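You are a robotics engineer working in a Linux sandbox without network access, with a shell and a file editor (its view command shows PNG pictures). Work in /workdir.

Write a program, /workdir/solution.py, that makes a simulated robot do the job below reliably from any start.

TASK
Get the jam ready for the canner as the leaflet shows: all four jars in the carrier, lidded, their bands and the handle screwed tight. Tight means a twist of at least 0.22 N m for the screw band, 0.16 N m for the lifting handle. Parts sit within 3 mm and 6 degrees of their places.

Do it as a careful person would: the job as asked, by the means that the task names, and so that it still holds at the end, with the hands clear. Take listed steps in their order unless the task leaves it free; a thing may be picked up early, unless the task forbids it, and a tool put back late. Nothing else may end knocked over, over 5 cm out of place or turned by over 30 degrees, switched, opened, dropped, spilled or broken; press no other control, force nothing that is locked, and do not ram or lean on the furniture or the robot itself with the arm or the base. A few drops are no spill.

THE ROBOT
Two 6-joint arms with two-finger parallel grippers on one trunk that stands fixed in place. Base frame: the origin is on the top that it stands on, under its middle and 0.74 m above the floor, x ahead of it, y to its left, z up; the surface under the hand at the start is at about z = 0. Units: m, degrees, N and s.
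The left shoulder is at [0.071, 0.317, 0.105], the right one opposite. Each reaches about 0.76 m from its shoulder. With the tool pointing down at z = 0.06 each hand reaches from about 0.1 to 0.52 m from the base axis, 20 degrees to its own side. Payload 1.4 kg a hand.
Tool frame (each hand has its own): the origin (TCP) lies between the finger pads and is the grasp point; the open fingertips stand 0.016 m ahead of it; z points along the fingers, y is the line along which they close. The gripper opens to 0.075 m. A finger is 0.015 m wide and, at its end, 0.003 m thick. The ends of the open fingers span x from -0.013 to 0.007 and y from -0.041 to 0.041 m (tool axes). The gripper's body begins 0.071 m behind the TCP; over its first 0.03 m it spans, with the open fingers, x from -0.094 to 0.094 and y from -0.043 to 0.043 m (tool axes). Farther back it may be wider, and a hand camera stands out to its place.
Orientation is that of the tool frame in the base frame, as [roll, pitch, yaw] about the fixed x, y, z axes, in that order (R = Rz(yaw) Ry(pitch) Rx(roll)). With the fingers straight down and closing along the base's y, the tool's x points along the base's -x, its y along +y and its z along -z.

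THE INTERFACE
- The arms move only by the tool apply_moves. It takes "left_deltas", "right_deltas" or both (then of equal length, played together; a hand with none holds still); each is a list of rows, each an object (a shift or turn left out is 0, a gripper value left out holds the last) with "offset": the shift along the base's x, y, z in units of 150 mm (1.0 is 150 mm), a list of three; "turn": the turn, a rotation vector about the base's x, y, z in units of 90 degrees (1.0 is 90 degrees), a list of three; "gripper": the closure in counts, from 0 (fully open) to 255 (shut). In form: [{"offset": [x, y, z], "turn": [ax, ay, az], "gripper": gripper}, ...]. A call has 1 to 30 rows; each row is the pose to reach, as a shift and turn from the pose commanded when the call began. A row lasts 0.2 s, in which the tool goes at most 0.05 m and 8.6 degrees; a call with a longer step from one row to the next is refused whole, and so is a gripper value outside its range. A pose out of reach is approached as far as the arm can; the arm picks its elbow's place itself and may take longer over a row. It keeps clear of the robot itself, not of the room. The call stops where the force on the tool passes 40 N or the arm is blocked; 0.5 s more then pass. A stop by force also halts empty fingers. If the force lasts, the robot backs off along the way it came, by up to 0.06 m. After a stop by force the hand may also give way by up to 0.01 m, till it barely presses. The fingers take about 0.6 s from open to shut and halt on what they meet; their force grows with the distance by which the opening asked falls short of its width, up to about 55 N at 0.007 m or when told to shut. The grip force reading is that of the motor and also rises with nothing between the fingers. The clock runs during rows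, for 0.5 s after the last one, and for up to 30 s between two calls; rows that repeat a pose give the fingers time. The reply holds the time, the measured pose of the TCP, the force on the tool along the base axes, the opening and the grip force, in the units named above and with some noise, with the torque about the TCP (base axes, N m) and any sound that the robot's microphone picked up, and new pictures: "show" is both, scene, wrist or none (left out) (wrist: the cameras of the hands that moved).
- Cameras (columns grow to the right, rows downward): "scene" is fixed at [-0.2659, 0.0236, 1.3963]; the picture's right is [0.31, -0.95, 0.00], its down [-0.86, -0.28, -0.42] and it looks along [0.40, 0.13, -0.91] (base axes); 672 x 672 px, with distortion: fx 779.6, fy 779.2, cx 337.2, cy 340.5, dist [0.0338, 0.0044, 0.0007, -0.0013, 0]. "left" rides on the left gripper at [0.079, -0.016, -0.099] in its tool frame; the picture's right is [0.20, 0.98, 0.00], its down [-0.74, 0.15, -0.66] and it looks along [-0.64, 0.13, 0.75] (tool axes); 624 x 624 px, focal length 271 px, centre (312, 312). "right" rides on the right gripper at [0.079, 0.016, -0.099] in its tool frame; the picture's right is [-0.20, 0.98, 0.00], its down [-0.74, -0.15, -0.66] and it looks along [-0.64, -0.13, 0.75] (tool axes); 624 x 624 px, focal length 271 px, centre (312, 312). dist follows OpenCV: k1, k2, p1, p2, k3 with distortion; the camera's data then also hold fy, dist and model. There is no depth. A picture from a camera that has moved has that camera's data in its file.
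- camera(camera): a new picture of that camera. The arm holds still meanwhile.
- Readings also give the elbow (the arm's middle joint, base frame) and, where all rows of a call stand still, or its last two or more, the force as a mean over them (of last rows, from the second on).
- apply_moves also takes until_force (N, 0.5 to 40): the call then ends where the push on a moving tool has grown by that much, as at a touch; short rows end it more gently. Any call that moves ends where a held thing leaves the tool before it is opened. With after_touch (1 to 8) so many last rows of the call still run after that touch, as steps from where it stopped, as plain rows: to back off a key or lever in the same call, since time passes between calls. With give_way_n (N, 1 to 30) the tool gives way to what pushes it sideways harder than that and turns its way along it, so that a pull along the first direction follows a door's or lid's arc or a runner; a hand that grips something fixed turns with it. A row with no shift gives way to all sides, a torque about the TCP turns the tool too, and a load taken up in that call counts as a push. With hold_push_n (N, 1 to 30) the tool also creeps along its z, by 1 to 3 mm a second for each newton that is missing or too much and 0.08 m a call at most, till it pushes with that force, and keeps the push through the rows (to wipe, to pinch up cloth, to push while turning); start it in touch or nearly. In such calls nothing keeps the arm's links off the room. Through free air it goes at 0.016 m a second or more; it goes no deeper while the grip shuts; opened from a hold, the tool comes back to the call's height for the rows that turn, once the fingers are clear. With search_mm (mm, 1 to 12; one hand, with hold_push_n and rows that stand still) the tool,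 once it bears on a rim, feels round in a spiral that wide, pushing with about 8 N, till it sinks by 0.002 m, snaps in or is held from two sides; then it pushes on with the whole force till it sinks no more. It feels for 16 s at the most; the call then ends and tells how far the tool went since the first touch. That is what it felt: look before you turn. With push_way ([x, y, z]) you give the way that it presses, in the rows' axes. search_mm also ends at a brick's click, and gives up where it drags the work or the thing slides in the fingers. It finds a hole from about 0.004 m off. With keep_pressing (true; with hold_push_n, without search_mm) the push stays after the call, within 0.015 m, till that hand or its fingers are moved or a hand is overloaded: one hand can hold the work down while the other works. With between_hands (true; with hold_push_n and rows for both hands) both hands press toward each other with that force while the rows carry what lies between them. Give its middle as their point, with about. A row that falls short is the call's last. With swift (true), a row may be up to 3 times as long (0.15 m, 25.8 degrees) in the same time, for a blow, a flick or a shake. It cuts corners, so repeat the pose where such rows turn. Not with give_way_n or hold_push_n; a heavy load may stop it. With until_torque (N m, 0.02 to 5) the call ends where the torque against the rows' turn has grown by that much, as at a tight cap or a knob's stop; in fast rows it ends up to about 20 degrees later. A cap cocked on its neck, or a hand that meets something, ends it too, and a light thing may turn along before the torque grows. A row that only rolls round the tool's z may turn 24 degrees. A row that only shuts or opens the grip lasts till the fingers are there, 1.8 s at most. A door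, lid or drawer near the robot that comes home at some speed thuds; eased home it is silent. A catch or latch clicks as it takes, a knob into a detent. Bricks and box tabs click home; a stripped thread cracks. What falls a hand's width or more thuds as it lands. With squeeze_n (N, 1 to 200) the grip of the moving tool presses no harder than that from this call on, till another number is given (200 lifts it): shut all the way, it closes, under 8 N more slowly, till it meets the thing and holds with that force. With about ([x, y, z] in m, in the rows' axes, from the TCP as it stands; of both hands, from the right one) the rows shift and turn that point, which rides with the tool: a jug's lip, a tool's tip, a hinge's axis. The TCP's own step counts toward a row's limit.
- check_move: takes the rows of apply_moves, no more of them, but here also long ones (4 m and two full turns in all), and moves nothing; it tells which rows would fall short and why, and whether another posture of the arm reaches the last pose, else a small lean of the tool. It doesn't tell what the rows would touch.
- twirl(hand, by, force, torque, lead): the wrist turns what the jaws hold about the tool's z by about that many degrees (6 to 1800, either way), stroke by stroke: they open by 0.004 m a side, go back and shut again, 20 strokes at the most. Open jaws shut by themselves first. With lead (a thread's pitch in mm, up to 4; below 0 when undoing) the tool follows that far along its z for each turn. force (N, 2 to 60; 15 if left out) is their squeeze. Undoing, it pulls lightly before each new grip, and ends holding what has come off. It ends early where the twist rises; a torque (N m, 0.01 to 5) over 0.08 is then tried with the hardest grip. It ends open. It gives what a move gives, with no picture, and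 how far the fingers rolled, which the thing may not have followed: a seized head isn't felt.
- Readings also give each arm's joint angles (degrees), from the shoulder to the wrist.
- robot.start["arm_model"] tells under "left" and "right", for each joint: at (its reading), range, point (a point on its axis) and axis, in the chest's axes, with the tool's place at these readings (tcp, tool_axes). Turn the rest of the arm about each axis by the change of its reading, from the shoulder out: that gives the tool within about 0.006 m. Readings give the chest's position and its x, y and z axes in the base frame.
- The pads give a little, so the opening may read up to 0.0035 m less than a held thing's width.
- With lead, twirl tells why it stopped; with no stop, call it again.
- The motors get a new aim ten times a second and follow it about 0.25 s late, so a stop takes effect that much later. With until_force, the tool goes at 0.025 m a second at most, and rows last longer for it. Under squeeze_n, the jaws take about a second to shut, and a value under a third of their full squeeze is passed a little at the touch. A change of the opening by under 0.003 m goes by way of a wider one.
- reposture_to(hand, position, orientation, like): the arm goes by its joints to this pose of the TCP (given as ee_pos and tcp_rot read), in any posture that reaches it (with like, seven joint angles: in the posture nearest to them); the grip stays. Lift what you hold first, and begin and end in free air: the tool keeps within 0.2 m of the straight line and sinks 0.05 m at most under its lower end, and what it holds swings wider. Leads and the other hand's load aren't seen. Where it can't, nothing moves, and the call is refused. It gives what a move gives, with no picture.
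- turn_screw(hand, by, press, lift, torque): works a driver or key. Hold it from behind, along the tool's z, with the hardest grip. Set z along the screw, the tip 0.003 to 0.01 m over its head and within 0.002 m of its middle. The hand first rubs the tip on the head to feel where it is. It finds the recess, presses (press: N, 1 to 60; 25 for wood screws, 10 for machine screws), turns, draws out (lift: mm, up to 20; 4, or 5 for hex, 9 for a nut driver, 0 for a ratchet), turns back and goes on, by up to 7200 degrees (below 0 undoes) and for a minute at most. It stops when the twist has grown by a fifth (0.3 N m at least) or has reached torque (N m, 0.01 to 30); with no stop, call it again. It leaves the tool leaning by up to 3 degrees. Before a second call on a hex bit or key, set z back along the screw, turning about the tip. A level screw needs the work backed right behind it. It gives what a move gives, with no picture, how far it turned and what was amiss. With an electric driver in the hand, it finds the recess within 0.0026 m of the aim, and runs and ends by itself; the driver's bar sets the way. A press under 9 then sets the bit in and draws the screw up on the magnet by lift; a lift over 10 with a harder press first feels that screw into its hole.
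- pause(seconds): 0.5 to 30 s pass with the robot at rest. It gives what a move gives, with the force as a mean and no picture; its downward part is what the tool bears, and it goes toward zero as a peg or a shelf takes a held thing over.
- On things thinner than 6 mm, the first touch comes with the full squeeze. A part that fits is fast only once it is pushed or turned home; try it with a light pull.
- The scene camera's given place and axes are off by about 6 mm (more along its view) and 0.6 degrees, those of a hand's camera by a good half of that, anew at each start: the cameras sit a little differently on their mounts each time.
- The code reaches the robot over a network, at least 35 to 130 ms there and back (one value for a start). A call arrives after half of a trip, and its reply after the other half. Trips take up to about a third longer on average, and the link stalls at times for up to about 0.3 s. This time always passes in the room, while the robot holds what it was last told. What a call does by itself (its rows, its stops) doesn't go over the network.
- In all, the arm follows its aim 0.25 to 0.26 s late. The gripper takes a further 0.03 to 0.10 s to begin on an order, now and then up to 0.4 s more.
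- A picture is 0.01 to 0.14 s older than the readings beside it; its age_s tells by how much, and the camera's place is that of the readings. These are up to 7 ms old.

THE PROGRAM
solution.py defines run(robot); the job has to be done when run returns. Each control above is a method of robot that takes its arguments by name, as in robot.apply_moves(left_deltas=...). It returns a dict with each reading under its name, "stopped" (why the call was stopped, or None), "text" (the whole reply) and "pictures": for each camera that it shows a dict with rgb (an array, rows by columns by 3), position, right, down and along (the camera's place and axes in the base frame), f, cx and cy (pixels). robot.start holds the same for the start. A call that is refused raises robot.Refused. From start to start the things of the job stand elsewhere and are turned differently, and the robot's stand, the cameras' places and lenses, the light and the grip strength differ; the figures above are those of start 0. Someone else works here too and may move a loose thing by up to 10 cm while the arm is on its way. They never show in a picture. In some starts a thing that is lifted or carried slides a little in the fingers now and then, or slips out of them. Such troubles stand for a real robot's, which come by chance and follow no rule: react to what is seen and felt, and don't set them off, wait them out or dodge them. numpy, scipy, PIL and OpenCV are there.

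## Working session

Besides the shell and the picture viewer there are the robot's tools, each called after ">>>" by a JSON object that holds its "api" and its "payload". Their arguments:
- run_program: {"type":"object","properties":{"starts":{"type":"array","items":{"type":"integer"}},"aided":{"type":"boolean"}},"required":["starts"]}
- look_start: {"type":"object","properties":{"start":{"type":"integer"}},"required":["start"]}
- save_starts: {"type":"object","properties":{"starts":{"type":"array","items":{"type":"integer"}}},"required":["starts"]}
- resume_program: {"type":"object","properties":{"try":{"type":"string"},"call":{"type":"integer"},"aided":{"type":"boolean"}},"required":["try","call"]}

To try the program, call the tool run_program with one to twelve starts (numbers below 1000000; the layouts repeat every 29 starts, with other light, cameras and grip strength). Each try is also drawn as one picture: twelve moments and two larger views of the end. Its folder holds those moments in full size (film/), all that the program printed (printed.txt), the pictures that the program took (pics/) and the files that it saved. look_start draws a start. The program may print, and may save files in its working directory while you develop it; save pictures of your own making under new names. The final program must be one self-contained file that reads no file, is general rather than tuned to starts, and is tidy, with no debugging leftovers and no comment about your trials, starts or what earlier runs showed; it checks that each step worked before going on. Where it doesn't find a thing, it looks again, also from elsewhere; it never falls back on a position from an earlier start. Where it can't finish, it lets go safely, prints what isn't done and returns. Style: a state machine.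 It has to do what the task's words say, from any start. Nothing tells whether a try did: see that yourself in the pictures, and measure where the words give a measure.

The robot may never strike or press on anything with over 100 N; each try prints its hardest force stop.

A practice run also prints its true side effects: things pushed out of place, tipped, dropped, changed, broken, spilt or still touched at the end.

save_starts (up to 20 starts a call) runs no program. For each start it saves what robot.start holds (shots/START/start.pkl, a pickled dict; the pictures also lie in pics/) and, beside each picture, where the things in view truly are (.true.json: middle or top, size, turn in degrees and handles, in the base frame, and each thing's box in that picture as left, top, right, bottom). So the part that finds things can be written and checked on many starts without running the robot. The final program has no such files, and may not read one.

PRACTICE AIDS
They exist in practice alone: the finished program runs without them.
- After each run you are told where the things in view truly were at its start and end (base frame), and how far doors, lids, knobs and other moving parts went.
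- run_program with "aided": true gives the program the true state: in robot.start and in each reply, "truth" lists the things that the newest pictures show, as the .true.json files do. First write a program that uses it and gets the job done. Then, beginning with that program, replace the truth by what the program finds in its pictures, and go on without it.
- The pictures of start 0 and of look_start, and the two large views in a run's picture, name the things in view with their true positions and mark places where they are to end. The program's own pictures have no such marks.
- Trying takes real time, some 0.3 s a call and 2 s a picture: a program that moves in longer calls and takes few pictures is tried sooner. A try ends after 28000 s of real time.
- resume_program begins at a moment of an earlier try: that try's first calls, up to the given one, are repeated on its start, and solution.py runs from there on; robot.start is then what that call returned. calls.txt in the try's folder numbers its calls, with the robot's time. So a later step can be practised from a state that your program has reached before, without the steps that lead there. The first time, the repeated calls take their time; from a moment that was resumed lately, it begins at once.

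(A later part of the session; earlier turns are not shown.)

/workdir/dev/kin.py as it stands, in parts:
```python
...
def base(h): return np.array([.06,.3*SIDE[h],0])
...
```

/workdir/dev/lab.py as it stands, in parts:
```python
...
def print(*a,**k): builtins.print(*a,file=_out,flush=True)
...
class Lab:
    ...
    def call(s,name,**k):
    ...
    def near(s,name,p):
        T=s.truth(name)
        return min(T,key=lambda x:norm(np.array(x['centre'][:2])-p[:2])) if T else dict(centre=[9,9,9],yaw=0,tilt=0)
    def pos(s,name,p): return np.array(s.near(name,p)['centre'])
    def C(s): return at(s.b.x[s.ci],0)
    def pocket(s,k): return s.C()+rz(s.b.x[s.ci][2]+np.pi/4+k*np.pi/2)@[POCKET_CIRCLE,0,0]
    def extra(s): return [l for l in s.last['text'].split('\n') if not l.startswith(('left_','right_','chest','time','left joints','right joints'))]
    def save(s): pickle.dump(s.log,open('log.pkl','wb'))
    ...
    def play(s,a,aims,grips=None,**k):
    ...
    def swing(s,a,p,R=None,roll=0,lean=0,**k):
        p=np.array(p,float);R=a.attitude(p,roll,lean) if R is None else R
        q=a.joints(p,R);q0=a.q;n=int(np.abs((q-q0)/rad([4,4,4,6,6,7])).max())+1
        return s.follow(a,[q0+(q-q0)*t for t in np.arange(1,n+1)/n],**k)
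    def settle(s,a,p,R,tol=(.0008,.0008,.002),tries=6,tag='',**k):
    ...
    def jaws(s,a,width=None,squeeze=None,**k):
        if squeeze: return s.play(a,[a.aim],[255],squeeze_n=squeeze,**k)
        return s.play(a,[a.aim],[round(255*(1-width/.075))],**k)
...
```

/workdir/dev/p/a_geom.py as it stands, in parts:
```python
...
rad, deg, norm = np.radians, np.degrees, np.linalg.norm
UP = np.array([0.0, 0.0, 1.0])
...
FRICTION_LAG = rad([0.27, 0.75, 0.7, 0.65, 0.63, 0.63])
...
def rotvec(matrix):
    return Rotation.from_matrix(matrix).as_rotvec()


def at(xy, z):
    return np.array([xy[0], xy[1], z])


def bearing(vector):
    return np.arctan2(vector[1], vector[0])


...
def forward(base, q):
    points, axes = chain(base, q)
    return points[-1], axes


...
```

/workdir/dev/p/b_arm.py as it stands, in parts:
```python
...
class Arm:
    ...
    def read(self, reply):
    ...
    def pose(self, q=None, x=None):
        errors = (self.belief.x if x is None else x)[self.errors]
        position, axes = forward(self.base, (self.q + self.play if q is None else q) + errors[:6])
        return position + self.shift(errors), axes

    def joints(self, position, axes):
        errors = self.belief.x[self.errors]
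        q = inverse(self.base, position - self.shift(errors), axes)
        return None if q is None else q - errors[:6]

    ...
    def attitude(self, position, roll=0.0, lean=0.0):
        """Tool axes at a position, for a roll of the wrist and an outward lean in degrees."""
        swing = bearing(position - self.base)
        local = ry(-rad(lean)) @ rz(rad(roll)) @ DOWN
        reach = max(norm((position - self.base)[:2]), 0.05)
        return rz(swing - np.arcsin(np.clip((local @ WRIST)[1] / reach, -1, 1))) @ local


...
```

```bash
cd /workdir && cat runs/012*/out.txt
```

```text
start tcp [-0.2 -2.2 88.1] [ 0.1 -0.2] yaw 128 F [ 0.1  0.7 -1. ] M [-0.04  0.05 -0.03] t6 -0.01 lag6 0.1 | band 0.076 -177.0 jar [-1. -1. 40.] 33.0 t 1 rel 150.0 car [0.281, -0.192] 107.0 0
z0.075 tcp [ 0.1 -2.  87.2] [0.4 0. ] yaw 117 F [-1.9 -0.4 12.9] M [-0.1   0.39  0.16] t6 0.08 lag6 -1.9 | band 0.076 172.0 jar [-0. -1. 40.] 25.0 t 1 rel 147.0 car [0.281, -0.192] 107.0 0
z0.075 tcp [ 0.3 -2.2 87. ] [ 0.1 -0.1] yaw 104 F [-2.   0.5 12.3] M [-0.14  0.29  0.12] t6 0.04 lag6 -1.8 | band 0.076 160.0 jar [-0. -1. 40.] 12.0 t 1 rel 148.0 car [0.281, -0.192] 107.0 1
z0.075 tcp [-0.5 -1.7 87.2] [ 0.3 -0.1] yaw 92 F [-2.4  1.4 13.3] M [-0.04  0.35  0.16] t6 0.06 lag6 -1.8 | band 0.076 147.0 jar [-0. -1. 40.] 0.0 t 1 rel 147.0 car [0.281, -0.192] 107.0 0
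z0.065 tcp [-0.5 -1.7 86.3] [0.8 0.1] yaw 79 F [-1.5  1.  20.2] M [-0.01  0.36  0.2 ] t6 0.13 lag6 -2.0 | band 0.075 134.0 jar [-0. -1. 40.] -13.0 t 1 rel 147.0 car [0.281, -0.192] 107.0 0
z0.065 tcp [-0.6 -1.3 86.2] [1.2 0.3] yaw 65 F [-1.8  1.7 19.3] M [-0.02  0.26  0.21] t6 0.11 lag6 -1.8 | band 0.075 120.0 jar [-0. -1. 40.] -26.0 t 0 rel 146.0 car [0.281, -0.192] 107.0 0
z0.065 tcp [-0.2 -1.3 86.2] [1.4 0.3] yaw 50 F [-1.   2.  16.8] M [-0.19 -0.04  0.18] t6 0.09 lag6 -1.5 | band 0.075 105.0 jar [-0.  0. 40.] -41.0 t 0 rel 146.0 car [0.281, -0.192] 107.0 0
z0.055 tcp [-0.5 -0.9 83.9] [1.9 0.5] yaw 36 F [-2.1  1.9 25.9] M [-0.11 -0.02  0.2 ] t6 0.08 lag6 -2.0 | band 0.075 91.0 jar [-0.  0. 40.] -55.0 t 0 rel 146.0 car [0.281, -0.192] 107.0 0
z0.055 tcp [-0.9 -0.2 83.2] [1.8 0.5] yaw 21 F [-1.9 -0.2 25.1] M [ 0.03 -0.12  0.24] t6 0.22 lag6 -2.0 | band 0.075 76.0 jar [-0.  1. 40.] -69.0 t 0 rel 145.0 car [0.281, -0.192] 106.0 0
z0.055 tcp [-2.9 -0.3 81.9] [1.4 0.4] yaw 7 F [-0.5 -0.3 28.7] M [-0.15 -0.23  0.24] t6 0.25 lag6 -2.4 | band 0.075 62.0 jar [-0.  1. 40.] -83.0 t 0 rel 145.0 car [0.281, -0.192] 106.0 0
z0.045 tcp [-3.  -1.1 80. ] [2.4 0.6] yaw -7 F [-0.5 -0.5 33. ] M [-0.43  0.07  0.25] t6 0.27 lag6 -3.1 | band 0.075 48.0 jar [-0.  0. 40.] -96.0 t 1 rel 144.0 car [0.281, -0.192] 106.0 1
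z0.045 tcp [-2.6 -0.8 79.8] [2.3 0. ] yaw -22 F [-0.3 -0.3 31.6] M [-0.54 -0.03  0.25] t6 0.27 lag6 -2.8 | band 0.075 34.0 jar [-0.  0. 40.] -110.0 t 1 rel 144.0 car [0.281, -0.192] 106.0 1
z0.045 tcp [-3.8 -0.2 79.8] [2.2 0.2] yaw -36 F [-0.2 -3.3 32. ] M [-0.57  0.21  0.27] t6 0.39 lag6 -2.8 | band 0.075 20.0 jar [-0.  0. 40.] -124.0 t 1 rel 144.0 car [0.281, -0.192] 106.0 1
STOP stopped in row 3 (right hand): the force on the tool passed its limit at 45 N (the readings are from after the stop); the commanded pose is now the measured one
z0.035 tcp [-2.8 -0.4 84.6] [2.9 0.6] yaw -38 F [ 0.  -0.6  2.8] M [-0.14 -0.01 -0.01] t6 0.01 lag6 0.1 | band 0.076 17.0 jar [-0.  0. 41.] -127.0 t 2 rel 144.0 car [0.281, -0.192] 106.0 0 stops so far: 1, the hardest at 45 N
STOP stopped in row 5 (right hand): the force on the tool passed its limit at 46 N (the readings are from after the stop); the commanded pose is now the measured one
z0.035 tcp [-2.9 -0.5 85. ] [2.7 1. ] yaw -50 F [-0.1 -0.4  3. ] M [-0.12  0.02  0.02] t6 0.03 lag6 -0.3 | band 0.076 5.0 jar [-1.  0. 41.] -139.0 t 2 rel 144.0 car [0.281, -0.192] 106.0 0 stops so far: 2, the hardest at 46 N
STOP stopped in row 5 (right hand): the force on the tool passed its limit at 48 N (the readings are from after the stop); the commanded pose is now the measured one
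z0.035 tcp [-3.2 -0.1 84.9] [2.4 1.2] yaw -62 F [ 0.6 -0.7  2.7] M [-0.1   0.05  0.01] t6 0.00 lag6 0.0 | band 0.076 -7.0 jar [-1.  0. 41.] -151.0 t 2 rel 144.0 car [0.281, -0.192] 106.0 0 stops so far: 3, the hardest at 48 N
relax tcp [-1.2  1.  84.9] [-0.4 -0.3] yaw -75 F [-1.2  0.1 -2.1] M [ 0.01 -0.09  0.03] t6 0.08 lag6 -2.2 | band 0.076 -20.0 jar [-1.  0. 41.] -164.0 t 1 rel 144.0 car [0.281, -0.192] 106.0 0 stops so far: 3, the hardest at 48 N
regrip tcp [-0.1 -1.9 84.2] [-0.3  0.3] yaw 127 F [0.6 1.2 1.1] M [-0.03  0.01 -0.03] t6 0.02 lag6 0.5 | band 0.076 -21.0 jar [-1.  0. 40.] -165.0 t 1 rel 144.0 car [0.281, -0.192] 106.0 0 stops so far: 3, the hardest at 48 N
tilt3 tcp [ 3.9  1.2 84.3] [-2.8  0.5] yaw 119 F [-2.9 -2.   6.1] M [ 0.06 -0.02  0.07] t6 -0.08 lag6 -1.1 | band 0.076 -30.0 jar [ 1.  0. 41.] -174.0 t 2 rel 144.0 car [0.281, -0.192] 106.0 0 stops so far: 3, the hardest at 48 N
tilt3 tcp [ 4.  -0.4 84.5] [-3.   0.1] yaw 108 F [-3.6  1.   4.9] M [ 0.08 -0.02  0.08] t6 -0.06 lag6 -0.9 | band 0.076 -41.0 jar [ 1.  0. 41.] 175.0 t 2 rel 144.0 car [0.281, -0.192] 106.0 0 stops so far: 3, the hardest at 48 N
tilt3 tcp [ 3.9 -0.6 84.5] [-2.8  0.2] yaw 97 F [-3.3  1.   4.7] M [ 0.09 -0.09  0.1 ] t6 -0.04 lag6 -1.0 | band 0.076 -51.0 jar [ 1.  0. 41.] 165.0 t 2 rel 144.0 car [0.281, -0.192] 106.0 0 stops so far: 3, the hardest at 48 N
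tilt6 tcp [ 7.6  0.  85.1] [-6.   0.4] yaw 86 F [-2.5 -0.2  4.6] M [ 0.07 -0.09  0.09] t6 -0.02 lag6 -1.1 | band 0.077 -62.0 jar [ 2.  1. 42.] 154.0 t 5 rel 144.0 car [0.281, -0.192] 106.0 0 stops so far: 3, the hardest at 48 N
tilt6 tcp [ 6.8 -0.3 85.3] [-5.7  0.2] yaw 75 F [-2.8  1.3  3.7] M [ 0.07 -0.06  0.05] t6 -0.08 lag6 -1.0 | band 0.077 -74.0 jar [ 2.  1. 42.] 143.0 t 5 rel 143.0 car [0.281, -0.192] 106.0 0 stops so far: 3, the hardest at 48 N
tilt6 tcp [ 6.  -1.2 85.2] [-5.5  0.1] yaw 64 F [-2.   1.   4.6] M [ 0.04 -0.12  0.09] t6 -0.01 lag6 -0.9 | band 0.077 -85.0 jar [ 2.  0. 42.] 131.0 t 5 rel 144.0 car [0.281, -0.192] 106.0 0 stops so far: 3, the hardest at 48 N
tilt8 tcp [ 7.7 -1.7 86. ] [-7.8  0. ] yaw 52 F [-0.5  0.   4.7] M [ 0.1  -0.13  0.05] t6 0.03 lag6 -1.3 | band 0.078 -97.0 jar [ 3.  0. 43.] 119.0 t 7 rel 144.0 car [0.281, -0.192] 106.0 0 stops so far: 3, the hardest at 48 N
tilt8 tcp [ 7.  -1.5 85.7] [-7.9 -0.2] yaw 40 F [-3.3  0.1  4.5] M [ 0.02 -0.17  0.07] t6 -0.03 lag6 -1.1 | band 0.078 -109.0 jar [ 3.  0. 42.] 107.0 t 6 rel 144.0 car [0.281, -0.192] 106.0 0 stops so far: 3, the hardest at 48 N
tilt8 tcp [ 5.7 -1.7 85.3] [-8.1 -0.1] yaw 28 F [-2.3 -0.1  3.7] M [-0.02 -0.09  0.1 ] t6 0.06 lag6 -1.3 | band 0.077 -121.0 jar [ 2.  0. 42.] 95.0 t 5 rel 144.0 car [0.281, -0.192] 106.0 0 stops so far: 3, the hardest at 48 N
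tilt10 tcp [ 8.  -1.6 85.9] [-10.2   0. ] yaw 16 F [-1.9 -0.2  5. ] M [ 0.06 -0.11  0.07] t6 0.06 lag6 -1.5 | band 0.078 -133.0 jar [ 3.  0. 43.] 83.0 t 7 rel 144.0 car [0.281, -0.192] 106.0 0 stops so far: 3, the hardest at 48 N
tilt10 tcp [ 4.6 -0.7 84.8] [-11.  -0.] yaw 3 F [-0.4 -0.4  6.4] M [ 0.01 -0.1   0.04] t6 0.06 lag6 -1.4 | band 0.077 -145.0 jar [ 2.  1. 42.] 71.0 t 4 rel 144.0 car [0.281, -0.192] 106.0 0 stops so far: 3, the hardest at 48 N
tilt10 tcp [ 4.4  0.9 84.7] [-11.    0.2] yaw -9 F [1.3 0.3 4. ] M [ 0.05 -0.11  0.1 ] t6 0.08 lag6 -1.5 | band 0.077 -157.0 jar [ 2.  1. 42.] 59.0 t 4 rel 144.0 car [0.281, -0.192] 106.0 0 stops so far: 3, the hardest at 48 N
tilt12 tcp [ 6.2  1.8 85.8] [-12.7   0.5] yaw -21 F [1.8 0.4 5.7] M [ 0.11 -0.09  0.07] t6 0.03 lag6 -1.5 | band 0.078 -169.0 jar [ 2.  1. 42.] 47.0 t 6 rel 144.0 car [0.281, -0.192] 106.0 0 stops so far: 3, the hardest at 48 N
tilt12 tcp [ 7.2  3.1 85.6] [-12.8   0.8] yaw -33 F [1.8 0.  4.8] M [ 0.06 -0.08  0.12] t6 0.08 lag6 -1.6 | band 0.078 179.0 jar [ 2.  2. 43.] 35.0 t 7 rel 144.0 car [0.281, -0.192] 106.0 0 stops so far: 3, the hardest at 48 N
tilt12 tcp [ 6.9  4.1 85.8] [-12.6   1.1] yaw -45 F [2.  0.9 6.3] M [ 0.08 -0.15  0.07] t6 -0.02 lag6 -1.8 | band 0.078 168.0 jar [ 3.  2. 43.] 24.0 t 8 rel 144.0 car [0.281, -0.192] 106.0 0 stops so far: 3, the hardest at 48 N
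relax tcp [-6.1  3.9 85.6] [-1.3  0.9] yaw -44 F [ 0.9  0.4 -2. ] M [0.12 0.11 0.03] t6 -0.01 lag6 -0.6 | band 0.078 167.0 jar [-2.  1. 42.] 24.0 t 6 rel 143.0 car [0.281, -0.192] 106.0 0 stops so far: 3, the hardest at 48 N
side0.01 tcp [ 0.   2.8 84. ] [-2.   0.4] yaw -55 F [0.5 0.4 2.5] M [0.09 0.   0.04] t6 0.01 lag6 -1.5 | band 0.076 156.0 jar [-0.  1. 41.] 13.0 t 2 rel 143.0 car [0.281, -0.192] 106.0 0 stops so far: 3, the hardest at 48 N
side0.02 tcp [ 3.3  2.3 84.2] [-3.8  0.4] yaw -66 F [-1.3  1.1  3.9] M [0.09 0.04 0.06] t6 0.09 lag6 -2.1 | band 0.077 146.0 jar [ 1.  1. 41.] 2.0 t 3 rel 144.0 car [0.281, -0.192] 106.0 0 stops so far: 3, the hardest at 48 N
side0.03 tcp [ 5.9  2.6 84.4] [-4.8  0.5] yaw -76 F [-0.7 -0.3  3.9] M [0.06 0.07 0.09] t6 0.12 lag6 -2.5 | band 0.077 136.0 jar [ 2.  1. 42.] -8.0 t 5 rel 144.0 car [0.281, -0.192] 106.0 0 stops so far: 3, the hardest at 48 N
side0.04 tcp [ 7.9  2.8 85. ] [-6.4  0.5] yaw -86 F [-3.5 -0.1  6.5] M [0.03 0.08 0.11] t6 0.26 lag6 -3.1 | band 0.078 126.0 jar [ 3.  2. 43.] -18.0 t 7 rel 144.0 car [0.281, -0.192] 106.0 0 stops so far: 3, the hardest at 48 N
```

```bash
cd /workdir/dev && cat > mk.sh <<'E'
cat p/a_geom.py p/b_arm.py > base.py && sed -n '4,/^class Lab/p' lab.py | grep -v "^def print\|^class Lab" >> base.py && echo "np.set_printoptions(precision=4,suppress=True,linewidth=170)" >> base.py
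E
sh mk.sh; cat > a11.py <<'E'
from base import *
import pickle
B=np.array([.06,-.3,0])
def jac(q):
    P0,R0=forward(B,q)
    return np.stack([np.r_[forward(B,q+1e-5*v)[0]-P0,rotvec(forward(B,q+1e-5*v)[1]@R0.T)]/1e-5 for v in np.eye(6)],1)
T=[];E=[]
for run in('011','012'):
  L=pickle.load(open(f'../runs/{run}_start19/log.pkl','rb'))
  for n,k,o in L[3:]:
    if n!='apply_moves' or o['stopped']: continue
    q,aim=k['st']['right'][:2];W=np.r_[o['right_ft_force'],o['right_moment']]
    T.append(-jac(q).T@W);E.append(aim-q)
T=np.array(T);E=np.array(E)
for j in range(6):
    w=np.polyfit(E[:,j],T[:,j],1);print(j+1,w,'sd',(T[:,j]-np.polyval(w,E[:,j])).std(),'range',T[:,j].min(),T[:,j].max(),deg(E[:,j].min()),deg(E[:,j].max()))
E
python3 a11.py
```

```text
1 [23.1947 -0.0169] sd 0.18943719328113018 range -0.663811518440346 0.4201012054978546 -0.7568418619715416 0.7768035807362108
2 [54.1065  0.3775] sd 0.695137713080942 range -0.42012843840766 5.55616191651803 -1.0131950678327446 3.8771552444131054
3 [69.2056  0.1047] sd 0.37376864071872823 range -0.7384982594252046 6.871601950078852 -0.9749760612133851 5.667837744574645
4 [11.3921  0.0526] sd 0.33299102370980577 range -1.3137719594541422 0.7725305249557027 -7.570630219000977 1.0922912465069659
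5 [ 9.1876 -0.0021] sd 0.13585453253970067 range -0.44967349109480786 0.4583643833628429 -1.9118613714440866 1.1544319294836578
6 [ 1.5264 -0.0343] sd 0.0696965642999913 range -0.3593919114340882 0.0922184780412421 -3.063525876651536 2.084968253430666
```

```bash
cd /workdir/dev && cat > e10.py <<'E'
STATE=[0.0]*15+[0.00204,-0.002884,-0.009216,0.012987,-0.012972,0.008251,-0.0011,-0.000766,-0.001247,0.001563,-0.000273,-0.000752,-0.004327,0.00224,0,0.28101,-0.19199,1.86759]
KP=np.array([80,80,80,10,10,10.])
def jac(a,q):
    P0,R0=a.pose(q)
    return np.stack([np.r_[a.pose(q+1e-5*v)[0]-P0,rotvec(a.pose(q+1e-5*v)[1]@R0.T)]/1e-5 for v in np.eye(6)],1)
class Tw:
    def __init__(s,r,a,Q,z,off,roll): s.r,s.a,s.Q,s.z,s.off,s.roll=r,a,Q,z,off,roll;s.W=np.zeros(6)
    def go(s,roll,W=None,n=None,step=3,**k):
        a=s.a;W=s.W if W is None else np.array(W,float);n=n or int(abs(roll-s.roll)/step)+1;A=[];prev=a.q+a.play
        for t in np.arange(1,n+1)/n:
            R=a.attitude(s.Q,s.roll+(roll-s.roll)*t);q=a.joints(at(s.Q,s.z)-R@s.off,R)
            way=np.sign(q-prev)*(abs(q-prev)>rad(.02))*(roll!=s.roll)*(t*n>1.5);prev=q
            A.append(q+jac(a,q).T@(s.W+(W-s.W)*t)/KP+way*FRICTION_LAG)
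        s.roll=roll;s.W=W
        return s.r.play(a,A,**k)
def line(r,a,Q,tag):
    p,R=a.pose();b,j,c=r.near('screw band',Q),r.near('jam jar',Q),r.near('jar carrier',Q)
    print(tag,'tcp',np.round((p-Q)*1e3,1),np.round(deg(R[:2,2]),1),'yaw %.0f'%deg(bearing(-R[:,0])),'F',a.force,'M',a.moment,'| band',b['centre'][2],b['tilt'],'jar',np.round((j['centre']-Q)*1e3),j['yaw'],'t',j['tilt'],'rel',(b['yaw']-j['yaw'])%360,'car',c['centre'][:2],c['yaw'],c['tilt'],*r.extra())
def run(robot):
    r=Lab(robot,STATE);a=r.arm['right']
    try:
        r.call('apply_moves',right_deltas=[{}],show='wrist')
        Q=r.pocket(min(range(4),key=lambda k:r.pocket(k)[1]));T=Tw(r,a,Q,.085,np.array([-.002,0,0]),100);u=(r.C()-Q)/.066
        for N,Fs,hm in((30,0,0),(30,6,0),(30,10,0),(30,14,0),(30,14,.04),(20,12,0),(30,18,.03)):
            r.jaws(a,.064);T.go(20,step=6);r.jaws(a,squeeze=200);line(r,a,Q,'grip')
            W=np.r_[u*Fs-UP*N,np.cross(-UP*hm,u*Fs)];T.go(20,W,n=8);line(r,a,Q,f'N{N} F{Fs} {hm}')
            for k in range(4): T.go(T.roll-10,show='wrist' if k==3 else 'none');line(r,a,Q,'   ')
            T.go(T.roll,np.zeros(6),n=6);line(r,a,Q,'relax')
    finally: r.save()
E
cat p/a_geom.py p/b_arm.py lab.py e10.py > ../solution.py
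```

```text
(no output)
```

>>> {"api": "resume_program", "payload": {"try": "011_start19", "call": 103, "aided": true}}

```text
start 19: the program ran to its end; ended at 337 s after 68 calls; force stops 0; side effects: jam band1 is still touched; picture: runs/013_start19/film.png
truly, at the start (base frame, m): jar carrier middle [0.281, -0.192, 0.013], turned 107.0 degrees; jam jar middle [0.267, 0.02, 0.035], turned -83.0 degrees; jar lid middle [0.444, -0.387, 0.008], turned -84.0 degrees; jam jar middle [0.407, 0.063, 0.035], turned 31.0 degrees; jar lid middle [0.144, -0.369, 0.008], turned -134.0 degrees; jam jar middle [0.134, 0.073, 0.035], turned -165.0 degrees; jar lid middle [0.308, -0.399, 0.008], turned -66.0 degrees; jam jar middle [0.226, 0.122, 0.035], turned 78.0 degrees; jar lid middle [0.163, -0.513, 0.008], turned 38.0 degrees; screw band middle [0.16, -0.666, 0.011], turned 6.0 degrees; screw band middle [0.306, -0.523, 0.011], turned 60.0 degrees; screw band middle [0.393, -0.533, 0.011], turned -108.0 degrees; screw band middle [0.338, -0.646, 0.011], turned 42.0 degrees; lifting handle middle [0.071, -0.111, 0.062], turned -78.0 degrees; handle holder middle [0.323, 0.19, 0.014], turned -90.0 degrees; leaflet middle [0.645, -0.286, 0.133], turned -75.0 degrees
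truly, at the end (base frame, m): jar carrier middle [0.282, -0.19, 0.013], turned 106.0 degrees; jam jar middle [0.213, -0.239, 0.075], turned 79.0 degrees; jar lid middle [0.444, -0.387, 0.008], turned -84.0 degrees; jam jar middle [0.407, 0.063, 0.035], turned 31.0 degrees; jar lid middle [0.144, -0.369, 0.008], turned -134.0 degrees; jam jar middle [0.134, 0.073, 0.035], turned -165.0 degrees; jam jar middle [0.226, 0.122, 0.035], turned 78.0 degrees; jar lid middle [0.163, -0.513, 0.008], turned 38.0 degrees; screw band middle [0.16, -0.666, 0.011], turned 6.0 degrees; screw band middle [0.248, -0.245, 0.073], turned -98.0 degrees; screw band middle [0.393, -0.533, 0.011], turned -108.0 degrees; screw band middle [0.338, -0.646, 0.011], turned 42.0 degrees; lifting handle middle [0.071, -0.111, 0.062], turned -78.0 degrees; handle holder middle [0.323, 0.19, 0.014], turned -90.0 degrees; leaflet middle [0.645, -0.286, 0.133], turned -75.0 degrees
```

```bash
cd /workdir && cat runs/013*/out.txt
```

```text
grip tcp [-0.6 -1.5 82.9] [-0.1 -0.3] yaw 39 F [-2.6 -1.3 -0.7] M [-0.01 -0.04  0.04] | band 0.076 0 jar [-0.  0. 40.] 33.0 t 0 rel 150.0 car [0.281, -0.192] 107.0 0
N30 F0 0 tcp [-1.6 -0.8 81. ] [-0.2 -0.1] yaw 39 F [ 0.9 -0.1 25.4] M [-0.05  0.05  0.01] | band 0.075 0 jar [-0.  0. 40.] 33.0 t 0 rel 149.0 car [0.281, -0.192] 107.0 0
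    tcp [-0.3 -0.2 79.6] [-0.6 -0.2] yaw 29 F [-2.1  1.3 24.8] M [-0.09 -0.27  0.19] | band 0.075 0 jar [-0.  0. 40.] 26.0 t 0 rel 146.0 car [0.281, -0.192] 107.0 0
    tcp [-0.7 -0.4 80.7] [-0.2 -0.1] yaw 17 F [ 0.2  0.6 25.3] M [-0.09 -0.02  0.23] | band 0.075 0 jar [-0.  0. 40.] 14.0 t 0 rel 146.0 car [0.281, -0.192] 107.0 0
    tcp [-1.4 -1.7 80.8] [ 0.2 -0.4] yaw 4 F [ 0.6  0.7 26. ] M [-0.1  -0.03  0.22] | band 0.075 0 jar [-0. -1. 40.] 2.0 t 0 rel 146.0 car [0.281, -0.192] 107.0 0
    tcp [-2.1 -1.6 80.3] [ 0.2 -0.6] yaw -8 F [-0.2  0.1 25.9] M [-0.07  0.04  0.22] | band 0.075 0 jar [-0. -1. 40.] -10.0 t 0 rel 146.0 car [0.281, -0.192] 107.0 0
relax tcp [-2.3 -0.3 82.3] [ 0.2 -0.5] yaw -9 F [-0.5  0.1 -2.8] M [ 0.   -0.01  0.04] | band 0.076 0 jar [-0.  0. 40.] -11.0 t 0 rel 146.0 car [0.281, -0.192] 107.0 0
grip tcp [-3.4 -2.8 85.2] [-0.3 -0.4] yaw 39 F [ 1.5 -1.2 -0.1] M [-0.01 -0.06 -0.06] | band 0.076 0 jar [-0.  0. 40.] -10.0 t 0 rel 145.0 car [0.281, -0.192] 107.0 0
N30 F6 0 tcp [-1.7 -0.1 82.3] [-0.4  0.2] yaw 39 F [-2.  -4.  24.9] M [-0.01  0.02 -0.06] | band 0.075 0 jar [-0.  1. 40.] -10.0 t 0 rel 145.0 car [0.281, -0.192] 107.0 0
    tcp [-2.8  1.2 81.3] [-0.9  0.2] yaw 29 F [-3.1 -5.1 25.4] M [ 0.08 -0.12  0.24] | band 0.075 0 jar [-0.  1. 40.] -20.0 t 0 rel 146.0 car [0.281, -0.192] 107.0 0
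    tcp [-3.1  1.4 82.2] [-0.5  0.3] yaw 16 F [-2.8 -4.4 26.5] M [-0.2  -0.06  0.24] | band 0.075 0 jar [-0.  1. 40.] -31.0 t 0 rel 145.0 car [0.281, -0.192] 107.0 0
    tcp [-3.   1.8 82.6] [0.1 0.5] yaw 4 F [-2.2 -2.9 26.9] M [-0.27 -0.13  0.26] | band 0.075 0 jar [-0.  1. 40.] -43.0 t 0 rel 145.0 car [0.281, -0.192] 107.0 0
    tcp [-3.   2.5 82.6] [0.1 0.3] yaw -8 F [-2.3 -2.2 27.1] M [-0.34 -0.08  0.25] | band 0.075 0 jar [-0.  1. 40.] -55.0 t 0 rel 145.0 car [0.281, -0.192] 107.0 0
relax tcp [-4.2  1.4 84. ] [-0.1  0.1] yaw -9 F [-0.9  1.1 -1.4] M [ 0.   -0.05  0.03] | band 0.076 0 jar [-0.  1. 40.] -56.0 t 0 rel 145.0 car [0.281, -0.192] 107.0 0
grip tcp [-2.2 -2.5 85. ] [-0.4  0. ] yaw 39 F [2.1 0.7 1.4] M [ 0.01  0.01 -0.07] | band 0.075 0 jar [-0.  0. 40.] -56.0 t 0 rel 145.0 car [0.281, -0.192] 107.0 0
N30 F10 0 tcp [-0.1  1.6 83. ] [-0.1  0.9] yaw 39 F [-4.3 -7.5 28. ] M [-0.25  0.    0.  ] | band 0.075 0 jar [-0.  1. 40.] -56.0 t 0 rel 145.0 car [0.281, -0.192] 107.0 0
    tcp [-1.1  2.9 81.8] [-0.6  0.7] yaw 29 F [-5.7 -7.6 26.1] M [-0.33 -0.24  0.26] | band 0.076 0 jar [-0.  1. 40.] -66.0 t 0 rel 145.0 car [0.281, -0.192] 107.0 0
    tcp [-1.7  3.1 82.4] [-0.3  0.7] yaw 17 F [-4.5 -6.9 26.3] M [-0.3  -0.19  0.22] | band 0.075 0 jar [-0.  1. 40.] -77.0 t 0 rel 144.0 car [0.281, -0.192] 107.0 0
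    tcp [-1.2  3.3 83. ] [0.4 0.6] yaw 4 F [-3.7 -5.1 27. ] M [-0.45 -0.05  0.35] | band 0.075 0 jar [-0.  1. 40.] -89.0 t 0 rel 144.0 car [0.281, -0.192] 107.0 0
    tcp [-1.3  3.9 83. ] [0.4 0.5] yaw -8 F [-3.4 -5.  27. ] M [-0.4   0.14  0.24] | band 0.075 0 jar [-0.  1. 40.] -102.0 t 0 rel 144.0 car [0.281, -0.192] 107.0 0
relax tcp [-2.8  1.1 84.4] [0.2 0.1] yaw -9 F [-0.1  0.  -0.5] M [-0.01 -0.12  0.01] | band 0.075 0 jar [-0.  1. 40.] -102.0 t 0 rel 144.0 car [0.281, -0.192] 107.0 0
grip tcp [-3.5 -2.  84.6] [-0.2 -0. ] yaw 39 F [1.3 0.1 1.5] M [ 0.04  0.02 -0.07] | band 0.076 0 jar [-1.  1. 40.] -102.0 t 0 rel 144.0 car [0.281, -0.192] 107.0 0
N30 F14 0 tcp [-0.8  2.  82.4] [0.1 0.9] yaw 39 F [ -6.4 -10.   27.6] M [-0.1   0.05  0.08] | band 0.076 0 jar [-0.  1. 40.] -102.0 t 0 rel 144.0 car [0.281, -0.192] 107.0 0
    tcp [-0.3  3.9 81.4] [-0.3  1.1] yaw 29 F [ -8.8 -10.1  26.6] M [-0.26 -0.14  0.28] | band 0.076 2 jar [-0.  2. 41.] -111.0 t 2 rel 143.0 car [0.281, -0.192] 107.0 0
    tcp [-0.1  4.5 82.6] [0.  1.1] yaw 17 F [ -6.5 -10.1  25.6] M [-0.39 -0.09  0.29] | band 0.076 2 jar [ 1.  2. 41.] -123.0 t 2 rel 143.0 car [0.281, -0.192] 107.0 0
    tcp [-0.4  4.9 82.6] [0.5 0.9] yaw 5 F [-7.  -9.7 26.8] M [-0.34 -0.19  0.35] | band 0.076 2 jar [ 1.  2. 41.] -135.0 t 2 rel 143.0 car [0.281, -0.192] 107.0 0
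    tcp [-0.9  5.3 82.1] [0.5 0.7] yaw -7 F [ -7.2 -10.4  26.9] M [-0.46 -0.25  0.25] | band 0.076 1 jar [-0.  1. 41.] -147.0 t 1 rel 143.0 car [0.281, -0.192] 107.0 0
relax tcp [-2.5  2.1 83.9] [0.3 0.2] yaw -9 F [-1.7  0.6 -0.4] M [ 0.02 -0.09  0.04] | band 0.076 2 jar [ 1.  1. 41.] -148.0 t 2 rel 143.0 car [0.281, -0.191] 107.0 0
grip tcp [-2.5 -1.6 85.2] [-0.2  0.1] yaw 39 F [2.2 1.2 0.3] M [-0.01  0.02 -0.01] | band 0.075 0 jar [-1.  0. 40.] -147.0 t 0 rel 143.0 car [0.281, -0.191] 107.0 0
N30 F14 0.04 tcp [ 0.9  3.6 83.6] [0.5 1.4] yaw 39 F [ -6.7 -10.7  27.6] M [-0.46  0.07 -0.03] | band 0.075 0 jar [-0.  1. 40.] -147.0 t 0 rel 143.0 car [0.281, -0.191] 107.0 0
    tcp [ 0.1  4.4 81.9] [0.2 1.3] yaw 29 F [ -9.9 -11.4  28.1] M [-0.49 -0.16  0.32] | band 0.076 0 jar [-0.  1. 40.] -157.0 t 0 rel 143.0 car [0.281, -0.191] 107.0 0
    tcp [ 0.7  4.4 82.8] [0.4 1.3] yaw 17 F [ -8.2 -10.2  26. ] M [-0.66 -0.06  0.22] | band 0.076 1 jar [ 1.  1. 40.] -169.0 t 1 rel 143.0 car [0.281, -0.191] 107.0 0
    tcp [ 0.6  4.8 82.7] [0.8 1.2] yaw 5 F [ -8.6 -11.3  27.4] M [-0.75 -0.07  0.31] | band 0.076 1 jar [-0.  1. 40.] 180.0 t 1 rel 142.0 car [0.281, -0.191] 107.0 0
    tcp [ 0.6  5.  83.5] [1.1 1. ] yaw -7 F [-6.5 -9.2 28.2] M [-0.99 -0.01  0.28] | band 0.076 0 jar [-0.  1. 40.] 167.0 t 0 rel 143.0 car [0.281, -0.191] 107.0 0
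relax tcp [-1.9  1.5 84.6] [0.5 0.2] yaw -8 F [-1.6 -0.5 -0.2] M [ 0.   -0.09  0.07] | band 0.076 0 jar [-0.  1. 40.] 166.0 t 0 rel 143.0 car [0.281, -0.191] 107.0 0
grip tcp [-3.  -2.1 85.4] [-0.5 -0. ] yaw 39 F [ 2.2 -0.6  0.9] M [-0.03 -0.01 -0.05] | band 0.075 0 jar [-0.  1. 40.] 167.0 t 0 rel 142.0 car [0.281, -0.191] 107.0 0
N20 F12 0 tcp [-1.1  1.7 84.3] [-0.   0.8] yaw 39 F [-5.7 -9.  16.3] M [-0.22  0.04 -0.01] | band 0.075 0 jar [-0.  2. 40.] 167.0 t 0 rel 142.0 car [0.281, -0.191] 107.0 0
    tcp [-0.1  3.9 84.3] [0.1 0.8] yaw 29 F [-6.4 -7.7 17.9] M [-0.31 -0.07  0.24] | band 0.076 2 jar [ 1.  2. 41.] 157.0 t 2 rel 142.0 car [0.281, -0.191] 107.0 0
    tcp [ 0.1  3.9 84.5] [0.1 0.8] yaw 16 F [-5.9 -7.4 18.2] M [-0.39 -0.08  0.21] | band 0.076 2 jar [ 1.  2. 41.] 145.0 t 2 rel 142.0 car [0.281, -0.191] 107.0 0
    tcp [-0.2  4.2 84.3] [0.5 0.8] yaw 4 F [-5.5 -7.5 17.5] M [-0.47 -0.14  0.23] | band 0.076 2 jar [ 1.  2. 41.] 133.0 t 2 rel 142.0 car [0.281, -0.191] 107.0 0
    tcp [-0.8  4.6 84.1] [0.6 0.7] yaw -8 F [-3.4 -6.4 17.9] M [-0.58 -0.05  0.23] | band 0.076 1 jar [ 1.  1. 41.] 121.0 t 1 rel 142.0 car [0.281, -0.191] 106.0 0
relax tcp [-2.4  1.2 85. ] [0.1 0.3] yaw -9 F [-2.3  0.4 -0.5] M [ 0.   -0.06  0.03] | band 0.076 1 jar [ 1.  1. 41.] 120.0 t 1 rel 142.0 car [0.281, -0.191] 106.0 0
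grip tcp [-3.3 -1.  84.5] [-0.4  0.2] yaw 39 F [2.9 1.1 0.7] M [ 0.03  0.03 -0.03] | band 0.076 1 jar [-1.  2. 40.] 120.0 t 1 rel 142.0 car [0.281, -0.191] 106.0 0
N30 F18 0.03 tcp [ 1.   4.4 82.9] [0.5 1.5] yaw 39 F [ -9.7 -13.2  26.4] M [-0.48  0.01  0.06] | band 0.076 1 jar [ 1.  2. 40.] 121.0 t 1 rel 142.0 car [0.281, -0.191] 106.0 0
    tcp [78.6 72.8 72.5] [14.2 18.8] yaw 27 F [ 0.6 -1.6  2.7] M [-0.15  0.14  0.13] | band 0.07 70 jar [49. 57. 58.] 121.0 t 70 rel 166.0 car [0.282, -0.19] 106.0 0
    tcp [77.4 75.4 70.7] [14.6 18.8] yaw 14 F [1.  0.3 0.4] M [-0.03  0.03  0.02] | band 0.068 74 jar [44. 68. 58.] 109.0 t 74 rel 169.0 car [0.282, -0.19] 106.0 0
    tcp [74.2 70.7 66. ] [14.3 17.9] yaw 1 F [2.3 1.  0.6] M [ 0.04 -0.06  0.05] | band 0.063 78 jar [39. 70. 56.] 96.0 t 78 rel 172.0 car [0.282, -0.19] 106.0 0
    tcp [73.2 65.1 67.2] [14.3 16.4] yaw -11 F [ 3.1  0.2 -0.7] M [ 0.03 -0.1   0.01] | band 0.065 82 jar [38. 72. 60.] 83.0 t 82 rel 174.0 car [0.282, -0.19] 106.0 0
relax tcp [-1.6  4.8 74.6] [-0.7  0.5] yaw -10 F [-0.6  0.6  0.8] M [ 0.03 -0.05 -0.03] | band 0.073 94 jar [-36.  12.  75.] 79.0 t 94 rel 183.0 car [0.282, -0.19] 106.0 0
```

```bash
cd /workdir/dev
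python3 - <<'E'
s=open('e10.py').read();e7=open('e7.py').read()
open('tw.py','w').write(s[:s.index('def line(')]+e7[:e7.index('def run(')])
E
cat > e11.py <<'E'
def line(r,a,Q,tag):
    p,R=a.pose();b,c=r.near('lifting handle',Q),r.near('jar carrier',Q)
    print(tag,'tcp',np.round((p-Q)*1e3,1),np.round(deg(R[:2,2]),1),'yaw %.0f'%deg(bearing(-R[:,0])),'F',a.force,'M',a.moment,'w',a.width,'| h',np.round((b['centre']-Q)*1e3),b['yaw'],'t',b['tilt'],'car',c['centre'][:2],c['yaw'],c['tilt'],*r.extra())
def run(robot):
    r=Lab(robot,STATE);a=r.arm['right']
    try:
        H=np.array([.071,-.111,0]);C=r.C()
        r.line(a,a.pose()[0]+[0,0,.04]);r.swing(a,[.15,-.15,.17],show='wrist')
        R=a.attitude(H);r.line(a,at(H,.165),R,grip=0,show='wrist');r.settle(a,at(H,.165),R,tol=(.0015,.0015,.005))
        r.line(a,at(H,.115),R,step=.008);r.settle(a,at(H,.115),R,tol=(.001,.001,.002));r.play(a,[a.aim],show='wrist');line(r,a,H,'at')
        r.jaws(a,squeeze=25,show='wrist');line(r,a,H,'grip')
        r.line(a,at(H,.16),R,step=.015,hold=3,show='wrist');line(r,a,H,'lift')
        p,R=a.pose();off=R.T@(r.pos('lifting handle',p)-p);print('off',off)
        R=a.attitude(C);T=at(C,.026+.062)-R@off
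        r.line(a,[.17,-.13,.16]);r.line(a,T+UP*.02,R);r.line(a,T+UP*.005,R,step=.005);r.settle(a,T+UP*.005,R);r.play(a,[a.aim],show='wrist');line(r,a,C,'hover')
        r.line(a,T-UP*.012,R,step=.003,show='wrist');line(r,a,C,'down')
        W=Tw(r,a,C,a.pose()[0][2],off*[1,1,0],0);W.go(0,[0,0,-8,0,0,0],n=4);line(r,a,C,'press')
        for s in range(6):
            while W.roll>-85: W.go(W.roll-30,step=5);line(r,a,C,'   ');W.z=a.pose()[0][2]
            W.go(W.roll,np.zeros(6),n=3);r.jaws(a,.05,show='wrist');line(r,a,C,'open')
            if r.near('lifting handle',C)['tilt']>10: break
            W.z=r.pos('lifting handle',C)[2]+off[2];W.go(90,step=6);r.jaws(a,squeeze=40);line(r,a,C,'shut');W.go(W.roll,[0,0,-10,0,0,0],n=3)
    finally: r.save()
E
cat p/a_geom.py p/b_arm.py lab.py tw.py e11.py > ../solution.py
```

```text
(no output)
```

>>> {"api": "resume_program", "payload": {"try": "010_start19", "call": 42, "aided": true}}

```text
start 19: the program ran to its end; ended at 255 s after 87 calls; force stops 0; side effects: jam handle is still touched; picture: runs/014_start19/film.png
truly, at the start (base frame, m): jar carrier middle [0.281, -0.192, 0.013], turned 107.0 degrees; jam jar middle [0.267, 0.02, 0.035], turned -83.0 degrees; jar lid middle [0.444, -0.387, 0.008], turned -84.0 degrees; jam jar middle [0.407, 0.063, 0.035], turned 31.0 degrees; jar lid middle [0.144, -0.369, 0.008], turned -134.0 degrees; jam jar middle [0.134, 0.073, 0.035], turned -165.0 degrees; jar lid middle [0.308, -0.399, 0.008], turned -66.0 degrees; jam jar middle [0.226, 0.122, 0.035], turned 78.0 degrees; jar lid middle [0.163, -0.513, 0.008], turned 38.0 degrees; screw band middle [0.16, -0.666, 0.011], turned 6.0 degrees; screw band middle [0.306, -0.523, 0.011],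 turned 60.0 degrees; screw band middle [0.393, -0.533, 0.011], turned -108.0 degrees; screw band middle [0.338, -0.646, 0.011], turned 42.0 degrees; lifting handle middle [0.071, -0.111, 0.062], turned -78.0 degrees; handle holder middle [0.323, 0.19, 0.014], turned -90.0 degrees; leaflet middle [0.645, -0.286, 0.133], turned -75.0 degrees
truly, at the end (base frame, m): jar carrier middle [0.281, -0.192, 0.013], turned 107.0 degrees; jam jar middle [0.249, -0.25, 0.04], turned -126.0 degrees; jar lid middle [0.444, -0.387, 0.008], turned -84.0 degrees; jam jar middle [0.407, 0.063, 0.035], turned 31.0 degrees; jar lid middle [0.144, -0.369, 0.008], turned -134.0 degrees; jam jar middle [0.134, 0.073, 0.035], turned -165.0 degrees; jar lid middle [0.249, -0.25, 0.077], turned -30.0 degrees; jam jar middle [0.226, 0.122, 0.035], turned 78.0 degrees; jar lid middle [0.163, -0.513, 0.008], turned 38.0 degrees; screw band middle [0.16, -0.666, 0.011], turned 6.0 degrees; screw band middle [0.306, -0.523, 0.011], turned 60.0 degrees; screw band middle [0.393, -0.533, 0.011], turned -108.0 degrees; screw band middle [0.338, -0.646, 0.011], turned 42.0 degrees; lifting handle middle [0.281, -0.192, 0.081], turned -163.0 degrees; handle holder middle [0.323, 0.19, 0.014], turned -90.0 degrees; leaflet middle [0.645, -0.286, 0.133], turned -75.0 degrees
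```

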